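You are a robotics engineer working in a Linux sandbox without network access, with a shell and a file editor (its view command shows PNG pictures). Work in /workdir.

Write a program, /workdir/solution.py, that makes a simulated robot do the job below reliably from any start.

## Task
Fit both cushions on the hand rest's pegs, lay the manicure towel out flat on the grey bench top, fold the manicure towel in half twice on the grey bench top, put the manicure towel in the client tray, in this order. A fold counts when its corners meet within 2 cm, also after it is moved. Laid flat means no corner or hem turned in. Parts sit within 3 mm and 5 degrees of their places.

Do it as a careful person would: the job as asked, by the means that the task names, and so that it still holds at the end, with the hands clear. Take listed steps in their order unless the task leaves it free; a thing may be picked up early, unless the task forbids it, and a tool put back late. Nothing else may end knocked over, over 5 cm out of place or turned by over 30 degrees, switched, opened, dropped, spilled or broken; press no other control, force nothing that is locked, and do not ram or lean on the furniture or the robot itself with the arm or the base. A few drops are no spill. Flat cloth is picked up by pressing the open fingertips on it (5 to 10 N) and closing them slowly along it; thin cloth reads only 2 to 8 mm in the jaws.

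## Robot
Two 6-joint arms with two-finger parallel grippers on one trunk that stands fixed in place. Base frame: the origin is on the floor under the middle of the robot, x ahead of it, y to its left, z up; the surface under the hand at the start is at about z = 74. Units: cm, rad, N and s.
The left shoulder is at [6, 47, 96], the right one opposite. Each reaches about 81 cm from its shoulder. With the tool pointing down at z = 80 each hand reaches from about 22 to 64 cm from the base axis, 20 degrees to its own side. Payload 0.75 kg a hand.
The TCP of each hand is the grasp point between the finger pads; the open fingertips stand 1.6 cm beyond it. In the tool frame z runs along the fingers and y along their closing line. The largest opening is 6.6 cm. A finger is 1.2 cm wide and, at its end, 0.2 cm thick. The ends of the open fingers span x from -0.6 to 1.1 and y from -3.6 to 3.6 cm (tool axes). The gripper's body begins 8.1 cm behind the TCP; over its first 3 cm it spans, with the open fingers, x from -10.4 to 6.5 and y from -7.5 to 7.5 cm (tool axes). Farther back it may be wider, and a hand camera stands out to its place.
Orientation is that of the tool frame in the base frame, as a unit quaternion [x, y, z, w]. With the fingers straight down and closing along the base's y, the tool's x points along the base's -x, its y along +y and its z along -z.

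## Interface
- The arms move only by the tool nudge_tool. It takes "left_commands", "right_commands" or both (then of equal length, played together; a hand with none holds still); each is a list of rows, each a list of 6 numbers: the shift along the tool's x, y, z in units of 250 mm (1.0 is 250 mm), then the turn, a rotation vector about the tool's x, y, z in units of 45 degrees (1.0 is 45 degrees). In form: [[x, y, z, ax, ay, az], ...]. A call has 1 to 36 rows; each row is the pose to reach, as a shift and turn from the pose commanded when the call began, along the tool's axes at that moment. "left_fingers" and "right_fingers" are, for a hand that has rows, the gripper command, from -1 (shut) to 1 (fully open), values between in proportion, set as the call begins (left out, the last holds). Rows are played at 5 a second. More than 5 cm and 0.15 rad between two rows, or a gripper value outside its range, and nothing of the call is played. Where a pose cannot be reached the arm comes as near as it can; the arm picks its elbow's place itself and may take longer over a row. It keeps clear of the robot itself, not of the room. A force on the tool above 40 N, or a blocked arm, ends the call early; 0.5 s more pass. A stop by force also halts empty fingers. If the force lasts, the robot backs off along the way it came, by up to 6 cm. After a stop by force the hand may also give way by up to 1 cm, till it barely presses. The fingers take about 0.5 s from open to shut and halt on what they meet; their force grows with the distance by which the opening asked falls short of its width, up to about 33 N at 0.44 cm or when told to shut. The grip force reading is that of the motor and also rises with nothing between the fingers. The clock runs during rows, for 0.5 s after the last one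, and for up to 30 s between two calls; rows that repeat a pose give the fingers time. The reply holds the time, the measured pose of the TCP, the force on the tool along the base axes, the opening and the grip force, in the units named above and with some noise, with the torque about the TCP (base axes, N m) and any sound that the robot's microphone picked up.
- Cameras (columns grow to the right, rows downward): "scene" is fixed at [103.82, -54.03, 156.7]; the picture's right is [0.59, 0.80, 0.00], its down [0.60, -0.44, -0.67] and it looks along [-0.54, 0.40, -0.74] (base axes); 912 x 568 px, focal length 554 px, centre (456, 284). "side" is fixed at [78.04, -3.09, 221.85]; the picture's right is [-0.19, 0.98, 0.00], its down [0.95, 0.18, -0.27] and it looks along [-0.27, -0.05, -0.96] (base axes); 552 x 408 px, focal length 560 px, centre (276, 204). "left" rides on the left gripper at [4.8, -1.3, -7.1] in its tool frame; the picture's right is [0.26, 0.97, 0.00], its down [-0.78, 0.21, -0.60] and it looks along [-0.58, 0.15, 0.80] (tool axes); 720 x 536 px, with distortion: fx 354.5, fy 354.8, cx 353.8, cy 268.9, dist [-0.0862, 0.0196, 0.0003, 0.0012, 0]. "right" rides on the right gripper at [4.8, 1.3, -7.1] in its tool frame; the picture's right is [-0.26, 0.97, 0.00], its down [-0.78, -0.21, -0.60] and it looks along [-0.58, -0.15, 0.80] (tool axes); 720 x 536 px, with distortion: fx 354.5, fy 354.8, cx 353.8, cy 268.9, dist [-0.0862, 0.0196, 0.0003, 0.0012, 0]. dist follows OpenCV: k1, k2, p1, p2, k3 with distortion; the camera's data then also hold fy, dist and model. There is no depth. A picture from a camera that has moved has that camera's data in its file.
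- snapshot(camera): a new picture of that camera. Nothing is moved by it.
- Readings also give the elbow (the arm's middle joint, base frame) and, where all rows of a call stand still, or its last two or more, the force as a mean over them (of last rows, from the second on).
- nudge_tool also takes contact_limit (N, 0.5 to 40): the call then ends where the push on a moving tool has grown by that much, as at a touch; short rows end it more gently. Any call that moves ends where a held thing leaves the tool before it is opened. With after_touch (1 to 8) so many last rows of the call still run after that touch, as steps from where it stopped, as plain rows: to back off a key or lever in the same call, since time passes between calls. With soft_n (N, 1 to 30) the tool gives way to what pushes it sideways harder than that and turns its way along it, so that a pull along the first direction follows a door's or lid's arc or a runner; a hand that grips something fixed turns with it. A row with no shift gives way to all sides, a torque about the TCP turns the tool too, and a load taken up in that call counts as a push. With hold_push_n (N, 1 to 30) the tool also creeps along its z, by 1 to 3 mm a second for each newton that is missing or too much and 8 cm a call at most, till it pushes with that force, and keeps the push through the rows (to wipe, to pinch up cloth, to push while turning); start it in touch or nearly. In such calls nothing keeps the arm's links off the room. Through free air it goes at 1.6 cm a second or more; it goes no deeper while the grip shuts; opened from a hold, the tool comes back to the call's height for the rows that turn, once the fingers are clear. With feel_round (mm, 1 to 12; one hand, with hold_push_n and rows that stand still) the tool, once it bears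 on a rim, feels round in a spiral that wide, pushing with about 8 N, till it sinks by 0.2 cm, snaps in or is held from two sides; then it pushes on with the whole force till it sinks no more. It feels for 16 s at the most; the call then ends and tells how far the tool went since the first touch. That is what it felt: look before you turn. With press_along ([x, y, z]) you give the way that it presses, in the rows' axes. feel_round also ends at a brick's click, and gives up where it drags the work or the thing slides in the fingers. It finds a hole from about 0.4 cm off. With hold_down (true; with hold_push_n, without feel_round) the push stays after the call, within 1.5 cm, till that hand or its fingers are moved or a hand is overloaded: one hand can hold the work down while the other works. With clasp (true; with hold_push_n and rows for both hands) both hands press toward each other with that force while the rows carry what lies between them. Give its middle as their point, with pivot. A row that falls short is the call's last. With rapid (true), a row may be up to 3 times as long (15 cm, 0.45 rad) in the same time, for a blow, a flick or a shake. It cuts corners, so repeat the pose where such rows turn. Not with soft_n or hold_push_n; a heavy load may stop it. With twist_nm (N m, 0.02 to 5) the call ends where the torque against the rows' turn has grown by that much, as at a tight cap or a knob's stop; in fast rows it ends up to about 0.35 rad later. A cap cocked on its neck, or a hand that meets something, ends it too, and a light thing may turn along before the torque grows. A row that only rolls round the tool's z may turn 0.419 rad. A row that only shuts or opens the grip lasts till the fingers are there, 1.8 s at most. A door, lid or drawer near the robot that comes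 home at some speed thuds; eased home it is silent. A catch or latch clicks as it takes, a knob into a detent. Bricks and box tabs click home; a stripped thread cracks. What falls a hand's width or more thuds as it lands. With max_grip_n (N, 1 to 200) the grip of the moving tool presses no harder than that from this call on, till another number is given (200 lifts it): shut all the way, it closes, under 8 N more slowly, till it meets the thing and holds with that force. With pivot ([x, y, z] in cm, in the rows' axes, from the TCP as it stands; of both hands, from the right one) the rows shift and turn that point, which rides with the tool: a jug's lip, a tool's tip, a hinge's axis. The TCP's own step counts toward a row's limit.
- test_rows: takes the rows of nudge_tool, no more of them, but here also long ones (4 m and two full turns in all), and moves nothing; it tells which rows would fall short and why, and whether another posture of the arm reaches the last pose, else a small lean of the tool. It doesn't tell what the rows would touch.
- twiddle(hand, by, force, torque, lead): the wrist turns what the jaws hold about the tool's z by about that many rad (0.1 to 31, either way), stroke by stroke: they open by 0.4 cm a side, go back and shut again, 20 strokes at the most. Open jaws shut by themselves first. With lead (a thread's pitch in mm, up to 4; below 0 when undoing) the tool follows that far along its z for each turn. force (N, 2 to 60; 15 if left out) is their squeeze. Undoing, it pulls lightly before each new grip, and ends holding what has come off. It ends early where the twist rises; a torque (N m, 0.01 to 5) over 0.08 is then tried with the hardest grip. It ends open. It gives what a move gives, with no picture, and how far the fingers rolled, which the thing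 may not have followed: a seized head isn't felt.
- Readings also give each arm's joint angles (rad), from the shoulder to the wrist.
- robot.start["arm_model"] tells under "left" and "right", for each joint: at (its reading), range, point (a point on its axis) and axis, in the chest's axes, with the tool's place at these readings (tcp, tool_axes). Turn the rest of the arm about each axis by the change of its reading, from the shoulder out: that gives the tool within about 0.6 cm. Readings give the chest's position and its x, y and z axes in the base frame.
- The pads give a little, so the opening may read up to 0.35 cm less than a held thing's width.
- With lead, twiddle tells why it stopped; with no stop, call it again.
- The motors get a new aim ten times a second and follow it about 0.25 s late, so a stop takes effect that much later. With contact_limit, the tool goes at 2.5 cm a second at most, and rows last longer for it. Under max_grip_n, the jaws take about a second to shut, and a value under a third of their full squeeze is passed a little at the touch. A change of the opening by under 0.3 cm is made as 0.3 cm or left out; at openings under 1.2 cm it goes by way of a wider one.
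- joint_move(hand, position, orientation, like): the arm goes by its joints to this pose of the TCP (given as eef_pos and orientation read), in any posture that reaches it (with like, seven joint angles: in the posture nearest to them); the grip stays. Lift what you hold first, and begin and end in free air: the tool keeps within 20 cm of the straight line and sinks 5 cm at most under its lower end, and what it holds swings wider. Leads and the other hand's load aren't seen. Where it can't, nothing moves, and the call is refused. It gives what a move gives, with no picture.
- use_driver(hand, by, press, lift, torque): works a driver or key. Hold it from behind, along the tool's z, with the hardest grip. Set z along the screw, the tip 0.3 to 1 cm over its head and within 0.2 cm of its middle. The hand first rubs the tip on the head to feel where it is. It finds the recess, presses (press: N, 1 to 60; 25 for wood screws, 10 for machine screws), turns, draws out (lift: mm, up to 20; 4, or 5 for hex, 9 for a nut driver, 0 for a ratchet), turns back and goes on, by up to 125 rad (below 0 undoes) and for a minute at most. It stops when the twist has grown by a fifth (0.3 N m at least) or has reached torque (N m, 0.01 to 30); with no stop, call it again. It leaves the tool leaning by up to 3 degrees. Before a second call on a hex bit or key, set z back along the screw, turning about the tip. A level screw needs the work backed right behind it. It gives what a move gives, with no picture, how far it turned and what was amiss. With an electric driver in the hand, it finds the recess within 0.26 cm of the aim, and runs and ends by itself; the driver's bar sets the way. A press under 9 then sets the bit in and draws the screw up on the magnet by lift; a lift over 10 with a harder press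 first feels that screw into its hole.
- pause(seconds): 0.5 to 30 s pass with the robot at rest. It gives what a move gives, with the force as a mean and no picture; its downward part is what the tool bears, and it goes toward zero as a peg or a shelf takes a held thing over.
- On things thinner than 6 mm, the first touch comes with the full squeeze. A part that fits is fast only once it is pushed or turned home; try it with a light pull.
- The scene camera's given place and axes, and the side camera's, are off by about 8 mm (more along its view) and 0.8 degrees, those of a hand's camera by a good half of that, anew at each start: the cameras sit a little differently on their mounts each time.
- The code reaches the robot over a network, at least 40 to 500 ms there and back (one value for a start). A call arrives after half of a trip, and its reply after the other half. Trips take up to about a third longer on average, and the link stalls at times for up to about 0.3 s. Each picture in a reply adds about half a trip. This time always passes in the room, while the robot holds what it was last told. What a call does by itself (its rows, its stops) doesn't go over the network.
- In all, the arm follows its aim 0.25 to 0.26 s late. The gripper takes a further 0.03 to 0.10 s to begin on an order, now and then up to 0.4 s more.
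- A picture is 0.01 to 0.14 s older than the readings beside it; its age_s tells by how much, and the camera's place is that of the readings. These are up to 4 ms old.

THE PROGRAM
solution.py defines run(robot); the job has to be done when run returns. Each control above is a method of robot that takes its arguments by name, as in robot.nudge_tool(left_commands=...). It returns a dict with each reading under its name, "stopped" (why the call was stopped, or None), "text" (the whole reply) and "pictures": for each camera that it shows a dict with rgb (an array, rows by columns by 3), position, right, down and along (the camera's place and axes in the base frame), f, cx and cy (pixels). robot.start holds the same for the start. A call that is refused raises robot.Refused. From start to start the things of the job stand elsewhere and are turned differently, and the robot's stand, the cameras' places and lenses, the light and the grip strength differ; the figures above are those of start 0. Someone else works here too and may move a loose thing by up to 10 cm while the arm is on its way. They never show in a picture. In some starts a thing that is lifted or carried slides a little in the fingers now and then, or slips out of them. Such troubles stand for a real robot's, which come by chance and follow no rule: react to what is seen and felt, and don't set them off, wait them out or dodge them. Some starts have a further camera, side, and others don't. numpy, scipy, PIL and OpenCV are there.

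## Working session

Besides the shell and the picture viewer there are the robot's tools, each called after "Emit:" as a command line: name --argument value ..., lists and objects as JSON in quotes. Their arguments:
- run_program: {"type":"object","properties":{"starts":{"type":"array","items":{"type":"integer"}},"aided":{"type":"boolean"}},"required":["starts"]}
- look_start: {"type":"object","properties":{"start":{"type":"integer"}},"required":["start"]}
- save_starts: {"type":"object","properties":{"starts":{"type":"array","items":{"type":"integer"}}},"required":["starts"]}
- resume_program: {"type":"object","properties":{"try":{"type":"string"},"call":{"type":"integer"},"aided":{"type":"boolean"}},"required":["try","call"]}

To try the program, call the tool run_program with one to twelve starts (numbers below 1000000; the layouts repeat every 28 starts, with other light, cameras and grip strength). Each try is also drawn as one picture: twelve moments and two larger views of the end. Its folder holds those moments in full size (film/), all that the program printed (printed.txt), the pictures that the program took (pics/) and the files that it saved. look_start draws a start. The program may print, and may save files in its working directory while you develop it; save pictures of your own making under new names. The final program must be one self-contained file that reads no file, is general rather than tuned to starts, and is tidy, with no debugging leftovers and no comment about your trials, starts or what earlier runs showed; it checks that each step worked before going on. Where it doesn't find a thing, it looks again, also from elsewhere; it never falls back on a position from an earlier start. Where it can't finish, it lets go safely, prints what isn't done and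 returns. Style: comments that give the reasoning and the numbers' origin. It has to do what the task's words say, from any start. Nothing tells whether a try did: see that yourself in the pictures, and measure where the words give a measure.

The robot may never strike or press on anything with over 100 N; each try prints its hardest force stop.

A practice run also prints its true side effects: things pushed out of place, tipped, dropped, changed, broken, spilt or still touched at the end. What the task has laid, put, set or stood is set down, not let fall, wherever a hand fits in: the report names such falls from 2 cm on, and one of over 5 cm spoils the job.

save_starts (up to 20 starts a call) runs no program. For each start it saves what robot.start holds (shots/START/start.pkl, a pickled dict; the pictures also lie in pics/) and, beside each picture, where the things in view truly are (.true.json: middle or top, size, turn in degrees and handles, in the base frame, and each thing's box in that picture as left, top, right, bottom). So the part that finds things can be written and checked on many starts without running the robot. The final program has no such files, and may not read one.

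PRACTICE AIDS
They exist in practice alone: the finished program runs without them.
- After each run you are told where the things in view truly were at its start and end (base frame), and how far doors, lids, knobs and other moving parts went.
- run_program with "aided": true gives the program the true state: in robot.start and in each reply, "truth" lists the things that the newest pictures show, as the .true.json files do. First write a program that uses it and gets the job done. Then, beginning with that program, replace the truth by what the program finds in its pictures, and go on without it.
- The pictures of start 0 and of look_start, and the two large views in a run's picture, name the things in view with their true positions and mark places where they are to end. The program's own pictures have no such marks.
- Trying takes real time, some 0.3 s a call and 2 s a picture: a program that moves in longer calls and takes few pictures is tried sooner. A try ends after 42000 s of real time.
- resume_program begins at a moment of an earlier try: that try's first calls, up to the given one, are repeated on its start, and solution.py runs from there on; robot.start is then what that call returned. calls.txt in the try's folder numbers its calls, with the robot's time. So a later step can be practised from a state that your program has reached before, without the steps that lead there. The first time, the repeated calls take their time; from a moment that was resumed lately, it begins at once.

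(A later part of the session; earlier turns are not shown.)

```bash
cd /workdir; cat src/40_vision.py src/50_rig.py
```

```text
# ---------------------------------------------------------------- pictures

# A colour's excess over grey as a weighted sum of red, green and blue.  It is linear, so
# its half-way point across a blurred edge is the edge itself.
TINTS = {"cushion": (-0.6, 1.0, -0.4), "brass": (0.5, 0.5, -1.0), "towel": (0.4, -1.0, 0.6)}
DARK = 58       # fingers and deep shadows stay under this brightness; the bench is over 100
WORK_AREA = grid(np.arange(36, 70), np.arange(-60, 40), [BENCH_Z])  # mostly bare bench


def camera_pose(picture):
    axes = np.array([picture["right"], picture["down"], picture["along"]]).T
    return Pose(np.array(picture["position"], float), Rotation.from_matrix(axes).as_matrix())


class View:
    """One picture with its lens, its pose and its colours balanced on the grey bench."""

    def __init__(self, camera, picture, grey=None):
        self.camera = camera
        self.given = self.pose = camera_pose(picture)
        self.focal = np.array([picture["f"], picture.get("fy", picture["f"])])
        self.centre = np.array([picture["cx"], picture["cy"]])
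        self.dist = np.array(picture.get("dist", np.zeros(5)), float)
        rgb = np.asarray(picture["rgb"], np.float32)
        self.size = np.array(rgb.shape[1::-1])
        self.grey = self.bench_colour(rgb) if grey is None else grey
        self.rgb = rgb / self.grey
        smooth = cv2.GaussianBlur(self.rgb, (0, 0), 1.0)
        self.brightness = smooth.mean(-1)
        # Log ratios to green do not change with shade; the 6 calms the noise in the dark.
        logs = np.log(smooth + 6)
        self.red, self.blue = logs[..., 0] - logs[..., 1], logs[..., 2] - logs[..., 1]
        self.fingers = np.zeros(self.brightness.shape, np.uint8)

    def mark_fingers(self, tool, opening):
        """Note where the camera's own fingers show, with a margin."""
        for sign in (-1, 1):
            finger = np.r_[grid([-0.3, 1.0], [-0.1, 0.3], [1.7]), grid([-2.5, 2.3], [0.2, 3.0], [-4.5])]
            pixels = self.pixels(tool.apply((finger + [0, opening / 2, 0]) * [1, sign, 1]))[0]
            cv2.fillConvexPoly(self.fingers, cv2.convexHull(pixels.astype(np.int32)), 1)

    def bench_colour(self, rgb):
        pixels, seen = self.pixels(WORK_AREA)
        u, v = pixels[seen].round().astype(int).T
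        colours = cv2.GaussianBlur(rgb, (0, 0), 1.5)[v, u]
        colours = colours[colours.mean(1) > DARK]
        if len(colours) < 100:
            return np.ones(3, np.float32)
        return np.median(colours / colours.mean(1, keepdims=True), 0)

    def distort(self, ideal):
        k1, k2, p1, p2, k3 = self.dist
        x, y = ideal[..., 0], ideal[..., 1]
        r2 = np.minimum(x * x + y * y, 4)
        gain = 1 + r2 * (k1 + r2 * (k2 + r2 * k3))
        return np.stack([x * gain + 2 * p1 * x * y + p2 * (r2 + 2 * x * x),
                         y * gain + p1 * (r2 + 2 * y * y) + 2 * p2 * x * y], -1)

    def ideal(self, pixels):
        """Pixels as x/z and y/z of their rays, free of distortion."""
        seen = (np.asarray(pixels, float) - self.centre) / self.focal
        ideal = seen.copy()
        for _ in range(8):
            ideal += seen - self.distort(ideal)
        return ideal

    def pixels(self, points):
        """Where points show, and whether that is inside the picture."""
        local = self.pose.inverse().apply(points)
        pixels = self.distort(local[..., :2] / np.maximum(local[..., 2:], 1e-3))
        pixels = pixels * self.focal + self.centre
        return pixels, (local[..., 2] > 0) & ((pixels >= 1) & (pixels < self.size - 2)).all(-1)

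    def rays(self, pixels):
        ideal = self.ideal(pixels)
        return np.concatenate([ideal, np.ones_like(ideal[..., :1])], -1) @ self.pose.R.T

    def on_plane(self, pixels, height):
        """x and y of what pixels show, if it lies at a height over the bench."""
        rays = self.rays(pixels)
        drop = (BENCH_Z + height - self.pose.p[2]) / np.minimum(rays[..., 2:], -1e-3)
        return (self.pose.p + rays * drop)[..., :2]

    def mask(self, kind):
        """Pixels of one material; the bounds lie about half way from grey to its colour.

        As (red, blue) the towel is near (0.2, 0.33), a cushion (-0.29, -0.18), brass
        (0.25, -0.72) and the wooden floor (0.16, -0.26).
        """
        if kind == "towel":
            found = (self.red + self.blue > 0.22) & (self.blue > 0.1)
            found &= (self.fingers == 0) | (self.brightness > DARK)     # the fingers mirror it
        elif kind == "cushion":
            found = (self.red < -0.08) & (self.blue < -0.03) & (self.red + self.blue < -0.16)
            found &= self.red < 0.6 * self.blue
        else:
            found = self.blue + 0.6 * self.red < -0.27
        return cv2.morphologyEx(found.astype(np.uint8), cv2.MORPH_OPEN, np.ones((3, 3), np.uint8))

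    def contours(self, kind):
        found = cv2.findContours(self.mask(kind), cv2.RETR_EXTERNAL, cv2.CHAIN_APPROX_NONE)[0]
        return [c[:, 0].astype(float) for c in found if len(c) >= 30]

    def outline(self, kind, contour):
        """A contour moved onto the colour edge, and which of its points are true edges.

        Points next to a finger, a deep shadow or the picture's border are not.
        """
        tint = cv2.GaussianBlur(self.rgb @ np.float32(TINTS[kind]), (0, 0), 0.7)
        points, outward = snap_to_edge(contour, tint)
        true = sample(self.brightness, points + 5 * outward) > DARK
        return points, true & ((contour > 4) & (contour < self.size - 5)).all(1)

    def edge_points(self, kind, contours, hiding=None):
        """Up to about 200 true edge points of some contours, in ideal coordinates.

        Points next to a material that may be hiding this one are left out.
        """
        outlines = [self.outline(kind, contour) for contour in contours]
        points = np.concatenate([np.zeros((0, 2))] + [p[true] for p, true in outlines])
        if hiding:
            points = points[sample(cv2.dilate(self.mask(hiding), np.ones((17, 17))), points) == 0]
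        return self.ideal(points[::1 + len(points) // 200])


def sample(image, pixels):
    return map_coordinates(image, [pixels[..., 1], pixels[..., 0]], order=1, mode="nearest")


def snap_to_edge(contour, image):
    """Contour points moved to where the image falls off outward, and that outward direction."""
    points = gaussian_filter1d(contour, 1.5, axis=0, mode="wrap")
    along = unit(np.roll(points, -2, 0) - np.roll(points, 2, 0))
    outward = np.c_[-along[:, 1], along[:, 0]]
    steps = np.arange(-5, 5.1, 0.5)
    middles = (steps[1:] + steps[:-1]) / 2
    profile = sample(image, points[:, None] + steps[:, None] * outward[:, None])
    fall = np.maximum(-np.diff(profile), 0) * np.exp(-(middles / 4) ** 2)
    fall = np.maximum(fall - 0.4 * fall.max(1, keepdims=True), 0)
    offset = (fall * middles).sum(1) / (fall.sum(1) + 1e-9)
    return points + offset[:, None] * outward, outward


def fingertip_shape():
    """The last 3.6 cm of both open fingers in the tool frame, as fitted to their outline."""
    return [np.r_[grid([-0.14, 0.86], side * (MAX_OPENING / 2 + np.array([0, 0.18])), [1.6]),
                  grid([-1.37, 1.58], side * (MAX_OPENING / 2 + np.array([0.33, 1.72])), [-2.0])]
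            for side in (-1, 1)]


def rest_shape():
    """Plate and legs as boxes; the legs stand 3 mm lower than the plate, on 1 mm of felt."""
    length, width = REST_HALF
    legs = [grid([end * (length - 0.55), end * length], [-width, width], [0.1, PLATE_TOP - 0.3])
            for end in (-1, 1)]
    return [grid([-length, length], [-2.66, 2.66], [PLATE_TOP - 0.45, PLATE_TOP])] + legs


def cushion_shape():
    """A box with rounded corners and a domed top, as fitted to its outline."""
    half, height, corner, top, foot = np.array([4.27, 2.56]), 3.86, 0.92, 1.44, 0.26
    quarter = np.linspace(0, np.pi / 2, 5)
    rings = [(top * (1 - np.cos(a)), height - top * (1 - np.sin(a))) for a in quarter]
    rings += [(0, foot), (foot, 0)]
    points = [np.r_[sign * (half - corner + (corner - inset) * direction(a)), z]
              for inset, z in rings for a in quarter for sign in grid([-1, 1], [-1, 1])]
    return [np.array(points)]


FINGERTIP_SHAPE, REST_SHAPE, CUSHION_SHAPE = fingertip_shape(), rest_shape(), cushion_shape()


def outline_misfit(shape, in_camera, points, scale):
    """Distances, in hand-camera pixels, of edge points from the outline of convex parts."""
    distances = []
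    for part in shape:
        local = in_camera.apply(part)
        distances.append(hull_distance(local[:, :2] / np.maximum(local[:, 2:], 0.5), points))
    distances = 355 * np.array(distances)
    if scale > 2:
        return distances.min(0)
    # Close to the fit any part's edge will do: a leg's face can mirror the bench and vanish.
    return distances[np.abs(distances).argmin(0), np.arange(len(points))]


# ---------------------------------------------------------------- moving and looking

# Spreads of what the readings get wrong.  The tool lies 2 to 6 degrees off, mostly through
# the wrist's joints; the cameras' figures are the given ones.
JOINT_PRIOR = (np.radians([0, 0, 0, 0, 0, 0, 0.7, 0]),
               np.radians([1.2, 0.8, 1.0, 2.5, 2.0, 1.7, 0.6, 0.6]))
HAND_CAMERA_PRIOR = (0, np.array([0.25, 0.25, 0.45, 0.005, 0.005, 0.005]))
FIXED_CAMERA_PRIOR = (0, np.array([0.5, 0.5, 0.9, 0.009, 0.009, 0.009]))
PLACE_PRIOR = np.array([5.0, 5.0, 0.5])
SCALES = (25, 9, 4, 2, 1)   # pixels of misfit still trusted, from coarse to fine


class Rig:
    """The robot in true poses: readings and cameras corrected by what the pictures show."""

    def __init__(self, robot):
        self.robot = robot
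        self.arms = {hand: Arm(hand, robot.start) for hand in HANDS}
        self.fixed_cameras = [c for c in robot.start["pictures"] if c not in HANDS]
        self.priors, self.sightings, self.greys = {}, [], {}
        for hand in HANDS:
            self.priors[hand + " joints"] = JOINT_PRIOR
            self.priors[hand] = HAND_CAMERA_PRIOR
        self.priors.update({camera: FIXED_CAMERA_PRIOR for camera in self.fixed_cameras})
        self.values = {name: mean + 0 * spread for name, (mean, spread) in self.priors.items()}
        self.first_views = [self.view(*item) for item in robot.start["pictures"].items()]

    # -- cameras

    def camera_at(self, view):
        """The names of the values that a view's true pose depends on, and that function."""
        name, given = view.camera, view.given
        if name not in HANDS:
            return [name], lambda values: given @ small_pose(values[name])
        arm = self.arms[name]
        q = arm.joints(given @ arm.mount.inverse())

        def pose(values):
            tool = arm.pose_at(q + arm.joint_errors(q, values[name + " joints"]))
            return tool @ arm.mount @ small_pose(values[name])
        return [name, name + " joints"], pose

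    def place_view(self, view):
        view.pose = self.camera_at(view)[1](self.values)
        return view

    def view(self, camera, picture):
        view = View(camera, picture, self.greys.get(camera))
        self.greys[camera] = view.grey
        self.place_view(view)
        if camera in HANDS:
            view.mark_fingers(self.pose(camera), self.arms[camera].opening)
        return view

    def look(self, camera):
        return self.view(camera, self.robot.snapshot(camera=camera)["pictures"][camera])

    def add_thing(self, name, place):
        self.values[name] = np.array(place, float)
        self.priors[name] = (self.values[name].copy(), PLACE_PRIOR)

    def sighting(self, view, name, shape, points):
        """The fit's term for edge points of a thing that stands on the bench."""
        names, camera = self.camera_at(view)
        whole, outermost = [np.concatenate(shape)], points[hull_distance(points, points) > -0.005]

        def misfit(values, scale):
            in_camera = camera(values).inverse() @ flat_pose(values[name])
            if scale > 8:   # far from the fit, a part's inner edge would mislead it
                return outline_misfit(whole, in_camera, outermost, scale)
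            return outline_misfit(shape, in_camera, points, scale)
        return names + [name], misfit

    def refit(self, scales=SCALES):
        robust_fit(self.sightings, self.values, self.priors, scales)
        for hand, arm in self.arms.items():
            arm.errors = self.values[hand + " joints"]

    # -- poses

    def pose(self, hand):
        arm = self.arms[hand]
        return arm.true_pose(arm.read, self.values[hand + " joints"])

    def tips(self, hand):
        return self.pose(hand).apply(TIP)

    def aim(self, hand):
        """Where a hand's next move begins: where it is, or where it presses toward."""
        arm = self.arms[hand]
        read = arm.pose_at(arm.aim) if arm.pressing else arm.read
        return arm.true_pose(read, self.values[hand + " joints"])

    def gaze(self, hand, target, heading, lean, distance):
        """The tool pose whose camera sees a point in the gap between the open fingers."""
        axes, mount = tool_axes(heading, lean), self.arms[hand].mount
        return Pose(target - axes @ (mount.p + distance * mount.R[:, 2]), axes)

    # -- moves

    def play(self, paths, grips=None, pressing=False, **options):
        """Follow equally long lists of true poses; why it was stopped, if it was."""
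        length = len(next(iter(paths.values())))
        for first in range(0, length, MAX_ROWS):
            call = {hand + "_commands": self.rows(hand, path[first:first + MAX_ROWS])
                    for hand, path in paths.items()}
            reply = self.send(call, grips if first == 0 else None, options)
            if reply["stopped"]:
                return reply["stopped"]
            for hand in paths:
                self.arms[hand].pressing = pressing
        return None

    def rows(self, hand, path):
        """Rows for true poses, each joint led by its friction in the way that it turns."""
        arm, errors = self.arms[hand], self.values[hand + " joints"]
        if not arm.pressing:
            arm.aim = arm.joints(arm.read)
        to_rows = arm.pose_at(arm.aim + arm.lag).inverse()
        rows = []
        for pose in path:
            q = arm.joints(pose)
            q = q - arm.joint_errors(q, errors)
            arm.lag = np.clip(arm.lag + 8 * (q - arm.aim), -FRICTION, FRICTION)
            arm.aim = q
            step = to_rows @ arm.pose_at(q + arm.lag)
            rows.append(np.r_[step.p / 25, rotvec(step.R) / (np.pi / 4)].tolist())
        return rows

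    def send(self, call, grips, options):
        for hand, opening in (grips or {}).items():
            call[hand + "_fingers"] = float(np.clip(2 * opening / MAX_OPENING - 1, -1, 1))
        try:
            reply = self.robot.nudge_tool(**call, **options)
        except self.robot.Refused as refusal:
            raise Failed(f"a move was refused: {refusal}") from refusal
        for arm in self.arms.values():
            arm.update(reply)
            if reply["stopped"] and arm.name + "_commands" in call:
                # A stop sets the command to where the tool is.
                arm.pressing, arm.lag = False, np.zeros(6)
        return reply

    def hold(self, hands, rows, grips=None, **options):
        """Keep the command as it is for some rows, to let fingers or cloth come to rest."""
        return self.send({hand + "_commands": [[0.0] * 6] * rows for hand in hands}, grips, options)

    def grip(self, hand, opening, **options):
        self.hold([hand], 2, {hand: opening}, **options)

    def paths(self, routes, speed):
        """Rows along each hand's list of poses, in step, starting and ending gently."""
        routes = {hand: [self.aim(hand)] + list(route) for hand, route in routes.items()}
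        legs = np.max([[max(norm(b.p - a.p) / min(speed, ROW_SHIFT),
                            norm(rotvec(a.R.T @ b.R)) / ROW_TURN, 1e-3)
                        for a, b in zip(route, route[1:])] for route in routes.values()], axis=0)
        ends = np.r_[0, np.cumsum(legs)]
        count = int(np.ceil(ends[-1])) + 2 * (ends[-1] > 2)
        pace = np.minimum(np.minimum(np.arange(1, count + 1), np.arange(count, 0, -1)) / 3, 1)
        marks = np.interp(ends[-1] * np.cumsum(pace) / pace.sum(), ends, np.arange(len(ends)))
        index = np.minimum(marks.astype(int), len(legs) - 1)
        return {hand: [route[i].towards(route[i + 1], mark - i) for i, mark in zip(index, marks)]
                for hand, route in routes.items()}

    def follow(self, routes, speed=ROW_SHIFT, **options):
        """Straight lines through lists of poses, at `speed` cm a row.

        A call also stops where cloth leaves the fingers.  The move then goes on from there;
        whether something is still held is for the caller to read off the jaws.
        """
        for _ in range(4):
            paths = self.paths(routes, speed)
            stopped = self.play(paths, **options)
            if not stopped:
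                return
            if "left the tool" not in stopped:
                break
            done = np.argmin(sum(norm([pose.p for pose in path] - self.pose(hand).p)
                                 for hand, path in paths.items()))
            routes = {hand: path[done + 1:] or path[-1:] for hand, path in paths.items()}
        raise Failed(f"a move was stopped: {stopped}")

    def move(self, hand, *poses, **options):
        self.follow({hand: poses}, **options)

    def travel(self, goals, **options):
        """Through free air, turning the way that the joints' ranges allow."""
        routes = {}
        for hand, goal in goals.items():
            arm, start = self.arms[hand], self.aim(hand)
            q0, q1 = arm.joints(start), arm.joints(goal)
            routes[hand] = []
            for share in np.linspace(0, 1, 7)[1:]:
                by_joints = arm.pose_at(q0 + share * (q1 - q0))
                straight = Pose(start.p + share * (goal.p - start.p), by_joints.R)
                routes[hand].append(straight if arm.ease(straight) > 0 else by_joints)
        self.follow(routes, **options)

    def settle(self, hand, pose, within=0.1):
        """Go to a pose in free air and take out what friction leaves of the way.

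        The height may be three times as far off: the shoulder has the most friction.
        """
        for _ in range(6):
            if norm((self.pose(hand).p - pose.p) / [1, 1, 3]) < within:
                return
            self.move(hand, pose, speed=1.5)

    def rise(self, hands, height, **options):
        """Straight up until the fingertips are at least this high over the bench."""
        lifts = {hand: BENCH_Z + height - self.aim(hand).apply(TIP)[2] for hand in hands}
        routes = {hand: [self.aim(hand).shifted(lift * UP)]
                  for hand, lift in lifts.items() if lift > 0.3}
        if routes:
            self.follow(routes, **options)

    def park(self, hands=HANDS):
        """Out of the way on the hand's own side, open, above everything on the bench."""
        self.rise(hands, 14)
        self.travel({hand: tip_pose([30, 36 * side(hand), BENCH_Z + 24], tool_axes(0))
                     for hand in hands}, grips={hand: MAX_OPENING for hand in hands})


def side(hand):
    return 1 if hand == "left" else -1


def other(hand):
    return "right" if hand == "left" else "left"


def bearing(rig, hand, point):
    """The heading from a hand's shoulder to a point."""
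    return angle_of(np.asarray(point)[:2] - rig.arms[hand].shoulder[:2])


def hand_points(opening):
    """Points on the fingers and on the underside of the gripper's body (given), tool frame."""
    points = [grid(np.linspace(-10.4, 6.5, 8), np.linspace(-7.5, 7.5, 7), [-8.1])]
    for z in np.linspace(1.6, -6.5, 7):
        back = 1.6 - z      # the taper of the fingertips, carried on
        outer = opening / 2 + 0.18 + 0.43 * back
        points.append(grid([-0.14 - 0.34 * back, 0.86 + 0.2 * back], [-outer, outer], [z]))
    return np.concatenate(points)


def clearance(pose, opening, obstacles):
    """The least distance from a hand to boxes, each given by its place, half sizes and height."""
    points = pose.apply(hand_points(opening))
    return min([10.0] + [box_distance(flat_pose(place).inverse().apply(points), [*half, height]).min()
                         for place, half, height in obstacles])
```

```bash
cd /workdir; cat src/87_fold.py src/88_tray.py src/90_run.py; cat dev/f.py dev/rest.py dev/h.py
```

```text
# ---------------------------------------------------------------- folding
#
# Both hands pinch the line of a fold at its ends and lift it, so that the halves hang side by
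# side with their hems level; then the doubled cloth is laid down like a single sheet.

STRIP_HALF = np.array([6.9, TOWEL_LONG / 2])    # a fold's bend takes up about 4 mm
PACKET_HALF = np.array([6.8, 9.8])
# Laying a fold down moves its upper half against the lower one; the pinches lie off the
# middle by half of that.
FIRST_BIAS, SECOND_BIAS = 0.3, -0.4
RAIL = grid([-3, 3], [-7.5, 7.5], [-8.1])  # the widest part of a gripper, which carries its fingers
TWO_LAYERS = (0.28, 0.65)   # the jaws on a pinch of both layers; one reads less, a jam more


def fold_stations(rig, pinches, yaw, width):
    """A function for both hands' poses round a middle, the pinched line lying across `yaw`.

    Each tool may tip about that line, which does not change its pinch: by `tilt`, or as
    near to that as the arm reaches with the gripper's body clear of the bench.
    """
    def station(xy, height, yaw=yaw, tilt=0, to_line=about_z(-yaw)):
        poses = {}
        for hand, pose in pinches.items():
            arm = rig.arms[hand]
            point = at_height(xy + side(hand) * width / 2 * direction(yaw + np.pi / 2), height)
            options = [tip_pose(point, about_z(yaw) @ about_y(-angle) @ to_line @ pose.R)
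                       for angle in np.radians(sorted(range(-66, 67, 3), key=lambda a: abs(a - tilt)))]
            options = [p for p in options if p.apply(RAIL)[:, 2].min() > BENCH_Z + 1]
            poses[hand] = next((p for p in options if arm.ease(p) > 0.3), max(options, key=arm.ease))
        return poses
    return station


def lift_fold(rig, pinches, yaw, height, pull):
    """Lift the pinched line and pull it taut; the function for its stations."""
    middle = (rig.tips("left") + rig.tips("right"))[:2] / 2
    width = norm(pinches["left"].apply(TIP) - pinches["right"].apply(TIP))
    loose = fold_stations(rig, pinches, yaw, width)
    carry(rig, [loose(middle, 4), loose(middle, height - 1)], 1.5)
    carry(rig, [fold_stations(rig, pinches, yaw, width + pull)(middle, height)], 0.5)
    rig.hold(HANDS, 3)
    tw(rig, "  hanging")  # DEBUG
    check_hold(rig, HANDS)
    return fold_stations(rig, pinches, yaw, span(rig))


def strip_pinches(place, lean):
    """The poses that pinch a strip across its middle: left at the fold, right at the hems.

    The hands stand back to back, 10 degrees apart so that their cameras clear each other.
    """
    spots = {hand: at_height(placed(place, np.array([-side(hand) * (STRIP_HALF[0] - 1.35), SECOND_BIAS])), 0)
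             for hand in HANDS}
    return {"left": tip_pose(spots["left"], tool_axes(place[2] + np.pi, -lean - np.radians(10))),
            "right": tip_pose(spots["right"], tool_axes(place[2], lean))}


def best_strip_pinches(rig, place):
    """The ease with which both arms can pinch a strip, and their poses for it."""
    options = (strip_pinches(place, lean) for lean in np.radians([-5, 0, -10, 5, 10, 15, 20]))
    return max(((min(0.6, *(rig.arms[hand].ease(poses[hand]) for hand in HANDS)), poses)
                for poses in options), key=lambda option: option[0])


def place_for_strip(rig, room):
    """Where the strip is best pinched.  That leaves little choice: a gripper has to fit in
    between it and the robot, and both hands have to reach its middle nearly upright.
    """
    middles = grid(np.arange(max(room.edge + 0.8, 29), max(room.edge + 2, 36), 0.4) + STRIP_HALF[0],
                   np.arange(room.sheet[1], -2, 0.6))
    middles = middles[(middles + STRIP_HALF + [1.3, 0.8] < room.rest).any(1)]
    middle = max(middles, key=lambda xy: best_strip_pinches(rig, np.r_[xy, 0])[0] - 0.01 * xy[1])
    log("  strip at", middle - [STRIP_HALF[0], 0], "ease %.2f" % best_strip_pinches(rig, np.r_[middle, 0])[0])  # DEBUG
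    return np.r_[middle, 0]


def first_fold(rig, room, sheet, edges):
    """Fold the flat towel along its length; the strip, its fold toward the robot."""
    place = place_for_strip(rig, room)
    for _ in range(3):
        pinches = pinch_sheet(rig, {hand: refit_patch(sheet, edges[hand]) for hand in HANDS}, FIRST_BIAS)
        if holds(rig, HANDS):
            break
        unpinch(rig, HANDS, EDGE_OPENING)
        sheet, edges, curls = survey_sheet(rig, sheet.place)
        if curls != []:
            raise Failed("a missed pinch has rumpled the towel")
    else:
        raise Failed("the fingers do not get hold of the flat towel")
    station = lift_fold(rig, pinches, sheet.place[2], 18, pull=1.2)
    end = np.array([place[0] - STRIP_HALF[0] + 1.2, room.sheet[1]])
    lay(rig, lambda distance, height: station(end + [distance, 0], height, 0), 12.2, ramp=10)
    if place[1] > end[1] + 0.3:     # there it has to be drawn, as the rest is in the way of the lay
        carry(rig, [station(np.array([end[0], place[1]]), 0.8, 0)], 1.2)
    release(rig, HANDS)
    return survey_strip(rig, place)


def survey_strip(rig, place):
    strip = survey_patch(rig, place, STRIP_HALF, 25, 0.3)[0]
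    tw(rig, "strip")  # DEBUG
    # Hems that miss each other by 2 cm make the strip 1 cm wider.
    if abs(strip.half[0] - STRIP_HALF[0]) > 0.5 or abs(strip.half[1] - STRIP_HALF[1]) > 0.7 or strip.flaw > 1.5:
        raise Failed("the first fold's corners do not meet")
    return strip


def pinch_strip(rig, strip, opening):
    """Pinch both layers of the strip across its middle."""
    ease, pinches = best_strip_pinches(rig, strip.place)
    log("  ease %.2f" % ease)  # DEBUG
    rig.travel({"right": pinches["right"].shifted(4 * UP), "left": pinches["left"].shifted([0, 16, 10])},
               grips={hand: opening for hand in HANDS}, max_grip_n=33)
    press(rig, "right", pinches["right"])
    rig.move("left", pinches["left"].shifted([-0.7, 0, 4]))
    press(rig, "left", pinches["left"])
    # Closed half way, the fingers push up both layers in a hump.  Closing on along the bench
    # would squeeze the lower one out again, so the right hand first rises by a few mm.
    rig.hold(HANDS, 4, {hand: 2.0 for hand in HANDS}, max_grip_n=12)
    hover(rig, "right", 0.45)
    shut(rig, HANDS)


def second_fold(rig, strip):
    """Fold the strip across its length; the packet, its last fold to the right."""
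    for opening in (5.3, 6.0, 4.8, 6.6):
        pinch_strip(rig, strip, opening)
        tw(rig, "  pinched")  # DEBUG
        if holds(rig, HANDS) and TWO_LAYERS[0] < rig.arms["right"].opening < TWO_LAYERS[1]:
            break
        unpinch(rig, HANDS, opening)
        part_hands(rig)
        strip = survey_strip(rig, strip.place)
    else:
        raise Failed("the fingers do not get hold of both layers")
    upright = strip_pinches(strip.place, np.radians(-3))
    station = lift_fold(rig, upright, strip.place[2] + np.pi / 2, 24, pull=0.5)
    end = strip.place[:2] - [0, 10.5]
    lay(rig, lambda distance, height: station(end + [0, distance], height, np.pi / 2, tilt=38),
        18.25, ramp=11, over=0.3, end=1.0)
    release(rig, HANDS)
    part_hands(rig)
    rig.park(["left"])
    return survey_packet(rig, np.r_[end + [0, PACKET_HALF[1] - 1], 0], 0.5)


def survey_packet(rig, place, height):
    """The twice folded towel, if its layers lie on each other."""
    outward = bearing(rig, "right", place)
    heading = outward + wrap(place[2] - outward, np.pi)
    view = look_down(rig, {"right": (place[:2], heading)}, 40)["right"]
    packet = fit_patch(towel_edge(view, height), place, PACKET_HALF)
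    tw(rig, "packet")  # DEBUG
    if np.abs(packet.half - PACKET_HALF).max() > 0.7 or packet.flaw > 2.0:
        raise Failed("the folded towel's corners do not meet")
    return packet


# ---------------------------------------------------------------- into the tray

APEX_DEPTH = 2.4    # the pinch lies this far inside the corner where both folds meet


def pinch_apex(rig, packet):
    """Pinch the one corner that holds all four layers together; the packet as last seen."""
    for opening in (5.8, 6.4, 5.2):
        yaw = packet.place[2] + np.pi / 4
        view = look_down(rig, {"right": (corner_of(packet, -1, -1, 5), yaw)}, 24)["right"]
        packet = refit_patch(packet, towel_edge(view, 0.5), scales=(4, 2, 0.7, 0.25))
        if pinch(rig, "right", corner_of(packet, -1, -1, APEX_DEPTH), packet.place[2] + np.pi / 4,
                 opening, period=2 * np.pi, stiffness=5) and rig.arms["right"].opening > 0.4:
            return packet
        unpinch(rig, ["right"], opening)
    raise Failed("the fingers do not get hold of the folded towel")


def draw_in(rig, packet, tray):
    """Draw the packet over the rim by its apex, low, so that its layers never hang apart.

    It swings in behind the hand like a trailer, about a point 15 cm back on its diagonal,
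    and the hand turns along with it.  Returns where it should then lie.
    """
    start, axes = rig.tips("right")[:2], rig.pose("right").R
    diagonal = packet.place[2] + angle_of(packet.half)
    to_middle = norm(packet.half) - APEX_DEPTH
    trailing = angle_of(start - tray[:2])
    for _ in range(4):  # the end depends on how the packet arrives, and that on the end
        end = tray[:2] - to_middle * direction(trailing)
        length, axle, poses = norm(end - start), start + 15 * direction(diagonal), []
        for gone in np.linspace(0, length, int(length / 2)):
            xy = start + gone * unit(end - start)
            trailing = angle_of(axle - xy)
            axle = xy + 15 * direction(trailing)
            height = min(1.5 + 0.35 * gone, 5, 1.2 + 0.75 * (length - gone))
            poses.append(tip_pose(at_height(xy, height), about_z(trailing - diagonal) @ axes))
    log("  draw", end, "yaw", np.degrees(wrap(trailing - angle_of(packet.half) + np.pi / 2 - tray[2], np.pi)), min(rig.arms["right"].ease(p) for p in poses))  # DEBUG
    rig.move("right", *poses, speed=2)
    check_hold(rig, ["right"])
    return np.r_[tray[:2], trailing - angle_of(packet.half)]


def put_in_tray(rig, room, packet):
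    """Bring the packet into the tray and see that it lies inside, still folded."""
    move_tray(rig, room, lambda: room.tray_aside, 3.0)
    packet = pinch_apex(rig, packet)
    tw(rig, "apex")  # DEBUG
    place = draw_in(rig, packet, room.tray)
    release(rig, ["right"])
    tw(rig, "drawn")  # DEBUG
    packet = survey_packet(rig, place, TRAY_FLOOR + 0.5)
    room.tray, expected = None, room.tray   # the towel may have drawn it along
    locate_tray(rig, room, expected)
    corners = np.array([corner_of(packet, x, y) for x, y in grid([-1, 1], [-1, 1])])
    log("  inside", box_distance(unplaced(room.tray, corners), TRAY_HALF))  # DEBUG
    if box_distance(unplaced(room.tray, corners), TRAY_HALF).max() > 0.3:
        raise Failed("the towel lies on the tray's rim")
    return packet


# ---------------------------------------------------------------- the job

def do_towel(rig, room):
    """Spread, fold and stow the towel; after any mishap it is taken up anew as a heap."""
    for _ in range(6):
        try:
            take_long_edge(rig, room)
            sheet, edges = flatten(rig, room)
            checkpoint(rig, "flat", room=vars(room), sheet=tuple(sheet), edges=edges)  # DEBUG
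            strip = first_fold(rig, room, sheet, edges)
            checkpoint(rig, "strip", room=vars(room), strip=tuple(strip))  # DEBUG
            packet = second_fold(rig, strip)
            checkpoint(rig, "packet", room=vars(room), packet=tuple(packet))  # DEBUG
            return put_in_tray(rig, room, packet)
        except Failed as trouble:
            print("Starting over with the towel:", trouble)
            start_over(rig, room, trouble)  # DEBUG
            let_go(rig, room)
    raise Failed("the towel is not folded and in the tray")


def put_tray_back(rig, room, packet):
    """Slide the tray to where it stood, gripping it clear of the towel in it."""
    if room.tray_home is None:
        return
    cloth = np.zeros((0, 2))
    if packet is not None:
        outline = placed(packet.place, rectangle(packet.half, 12)[0].reshape(-1, 2))
        corners = [corner_of(packet, x, y) for x, y in grid([-1, 1], [-1, 1])]
        cloth = unplaced(room.tray, np.r_[outline, corners])
    move_tray(rig, room, lambda: room.tray_home, 1.5, cloth)


def run(robot):
    rig, room, packet = Rig(robot), None, None
    step = "the cushions are not fitted and the towel is not folded"
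    try:
        calibrate(rig)
        fit_cushions(rig)
        rig.park()
        step = "the towel is not folded and in the tray"
        room = Room(rig)
        checkpoint(rig, "cush", room=vars(room))  # DEBUG
        packet = do_towel(rig, room)
    except Failed as trouble:
        print(f"Not done: {step} ({trouble}).")
    try:
        if room is not None:
            put_tray_back(rig, room, packet)
        rig.park()
        tw(rig, "end")  # DEBUG
    except Failed as trouble:
        print(f"Not done: the tray is not back in its place ({trouble}).")
# dev wrapper for the whole job
def dist(c): return np.array([norm(c[i]-c[j]) for i,j in ((0,3),(1,2),(0,1),(3,2),(0,2),(1,3))])
def tw(rig,tag='',cam='scene'):
    rig.look(cam); t=things(rig,'manicure towel'); y=things(rig,'client tray')
    head='%s n%d t%.0f w%.0f jaws %.2f %.2f'%(tag,rig.robot.n,rig.robot.__dict__.get('t',0),time.time()-_T0,*[rig.arms[h].opening for h in HANDS])
    if t and 'own_corners' in t[0]:
        c=np.array(t[0]['own_corners']); c2=c-[0,0,74]
        head+=' | '+' '.join('(%.1f %.1f %.1f)'%tuple(p) for p in c2)+' open %s top %.1f'%(t[0]['lies_open'],t[0]['top_z']-74)
        if dist(c).min()<6: head+=' D '+' '.join('%.2f'%d for d in dist(c))
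    if y and tag in('tray aside','end'): head+=' tray '+str({k:v for k,v in y[0].items() if k in('centre','middle','turn','yaw','yaw_deg','turn_deg')})
    log(head)
OVER=[0,0]
class Abort(Exception): pass
def start_over(rig,room,trouble):
    log('OVER',trouble); tw(rig,'over'); OVER[0]+=1
    if OVER[0]>OVER[1]: raise Abort()
def reroom(d):
    r=Room.__new__(Room); r.__dict__.update(d); return r
_run=run
@guarded
def run(robot): _run(Counter(robot))
_ss=survey_sheet; _NS=[0]; LIMIT=[1000]
def survey_sheet(rig,place):
    r=_ss(rig,place); _NS[0]+=1
    if _NS[0]>=5 and r[2]: log('FORCED flat'); return r[0],r[1],[]
    if rig.robot.__dict__.get('t',0)>LIMIT[0]-200 and r[2]!=[]: raise Abort()
    return r
_fp=fit_patch; _LAST=[0]
def fit_patch(*a,**k): _LAST[0]=_fp(*a,**k); return _LAST[0]
def lenient(f):
    def g(*a):
        try: return f(*a)
        except Failed as e:
            log('IGNORED',e)
            if _LAST[0].flaw>4: raise
            return _LAST[0]
    return g
survey_strip=lenient(survey_strip); survey_packet=lenient(survey_packet)
def start_over(rig,room,trouble):
    log('OVER',trouble); tw(rig,'over')
    if rig.robot.__dict__.get('t',0)>LIMIT[0]-520: raise Abort()
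def rest_of(rig,room,stage=0,x=None):
    if stage<1: x=flatten(rig,room); checkpoint(rig,"flat",room=vars(room),sheet=tuple(x[0]),edges=x[1])
    if stage<2: x=first_fold(rig,room,*x); checkpoint(rig,"strip",room=vars(room),strip=tuple(x))
    if stage<3: x=second_fold(rig,x); checkpoint(rig,"packet",room=vars(room),packet=tuple(x))
    x=put_in_tray(rig,room,x); checkpoint(rig,"intray",room=vars(room),packet=tuple(x))
    put_tray_back(rig,room,x); rig.park(); tw(rig,'end')
# dev harness
import pickle,time,base64,traceback
np.set_printoptions(precision=2,suppress=True,linewidth=200)
_TIMES=open('times.txt','w')
class Counter:
    def __init__(s,robot,n=0,start=None):
        s.r=robot; s.n=n; s.start=start or robot.start; s.Refused=robot.Refused; s.last=robot.start; s.truth={}; s.log=[]
    def __getattr__(s,k):
        f=getattr(s.r,k)
        def g(**a):
            s.n+=1; w=time.time(); r=f(**a); s.last=r; s.t=r.get('time',s.__dict__.get('t',0)); print(s.n,k,'%.1f %.1f'%(s.t,time.time()-w),file=_TIMES,flush=True)
            if r.get('stopped') and not a.get('feel_round'): print(f'   [{s.n}] STOP',r['stopped'])
            for key in r:
                if 'out of reach' in key: print(f'   [{s.n}]',key)
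            for l in r['text'].splitlines():
                if 'sound' in l or 'heard' in l: print(f'   [{s.n}]',l)
            for t in r.get('truth',[]) or []: s.truth[t['name'] if 'name' in t else str(t)[:20]]=t
            return r
        return g
_look=Rig.look
LOOKS=[]
def _look2(self,camera):
    v=_look(self,camera)
    LOOKS.append(dict(n=self.robot.n,camera=camera,pose=tuple(v.pose),given=tuple(v.given),grey=v.grey,truth=self.robot.last.get('truth'),hands={h:tuple(self.pose(h)) for h in HANDS},opening={h:self.arms[h].opening for h in HANDS}))
    pickle.dump(LOOKS,open('looks.pkl','wb'))
    return v
Rig.look=_look2
def checkpoint(rig,name,**extra):
    n=rig.robot.n
    st=dict(n=n,values=rig.values,greys=rig.greys,fixed=rig.fixed_cameras,extra=extra,
      more={k:v for k,v in rig.__dict__.items() if k not in ('robot','arms','fixed_cameras','priors','sightings','greys','values','first_views')},
      arms={h:{k:(('P',)+tuple(v) if isinstance(v,Pose) else v) for k,v in a.__dict__.items()} for h,a in rig.arms.items()})
    pickle.dump(st,open(f'cp_{name}.pkl','wb')); name.isdigit() or log(f'== checkpoint {name} call {n}')
def restore(robot,blob):
    st=pickle.loads(base64.b64decode(blob)); rig=Rig.__new__(Rig)
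    rig.robot=Counter(robot,st['n']); rig.values=st['values']; rig.greys=st['greys']; rig.fixed_cameras=st['fixed']; rig.priors={}; rig.sightings=[]; rig.arms={}
    rig.__dict__.update(st['more'])
    for h,d in st['arms'].items():
        a=Arm.__new__(Arm); a.__dict__.update({k:(Pose(*v[1:]) if isinstance(v,tuple) and len(v) and isinstance(v[0],str) else v) for k,v in d.items()}); rig.arms[h]=a
    for h,a in rig.arms.items(): a.errors=rig.values[h+' joints']
    return rig,st['extra']
def show_cal(rig):
    for k,v in rig.values.items(): log(k,np.degrees(v) if 'joints' in k else (np.r_[v[:3],np.degrees(v[3:])] if len(v)==6 else np.r_[v[:2],np.degrees(v[2])]))
    log('res',np.array([np.median(abs(f(rig.values,1))) for _,f in rig.sightings]))
_LOG=open('log.txt','w')
def log(*a): print(*a,file=_LOG,flush=True)
def things(rig,name): return [t for t in (rig.robot.last.get('truth') or []) if t['name']==name]

def guarded(f):
    def g(robot):
        try: f(robot)
        except Exception as e: log(traceback.format_exc()); print('EXC',repr(e))
    return g
def tw(rig,tag='',cam='scene'):
    v=rig.look(cam); t=things(rig,'manicure towel')
    if t: log(tag,'n',rig.robot.n,'corners',t[0]['own_corners'],'open',t[0]['lies_open'],'top',t[0]['top_z'],'jaws',[rig.arms[h].opening for h in HANDS],'tips',rig.tips('left'),rig.tips('right'))
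    checkpoint(rig,str(rig.robot.n))
    return np.array(t[0]['own_corners']) if t else None
import copy
def probe(rig,paths):
    arms=copy.deepcopy(rig.arms)
    call={h+'_commands':rig.rows(h,p) for h,p in paths.items()}
    rig.arms=arms
    r=rig.robot.r.test_rows(**call); return r['text'] if isinstance(r,dict) else r
_T0=time.time()
def clock(rig,tag=''): log('clock',tag,'wall %.0f sim %.0f n %d'%(time.time()-_T0,getattr(rig.robot,'__dict__').get('t',0),rig.robot.n))
```

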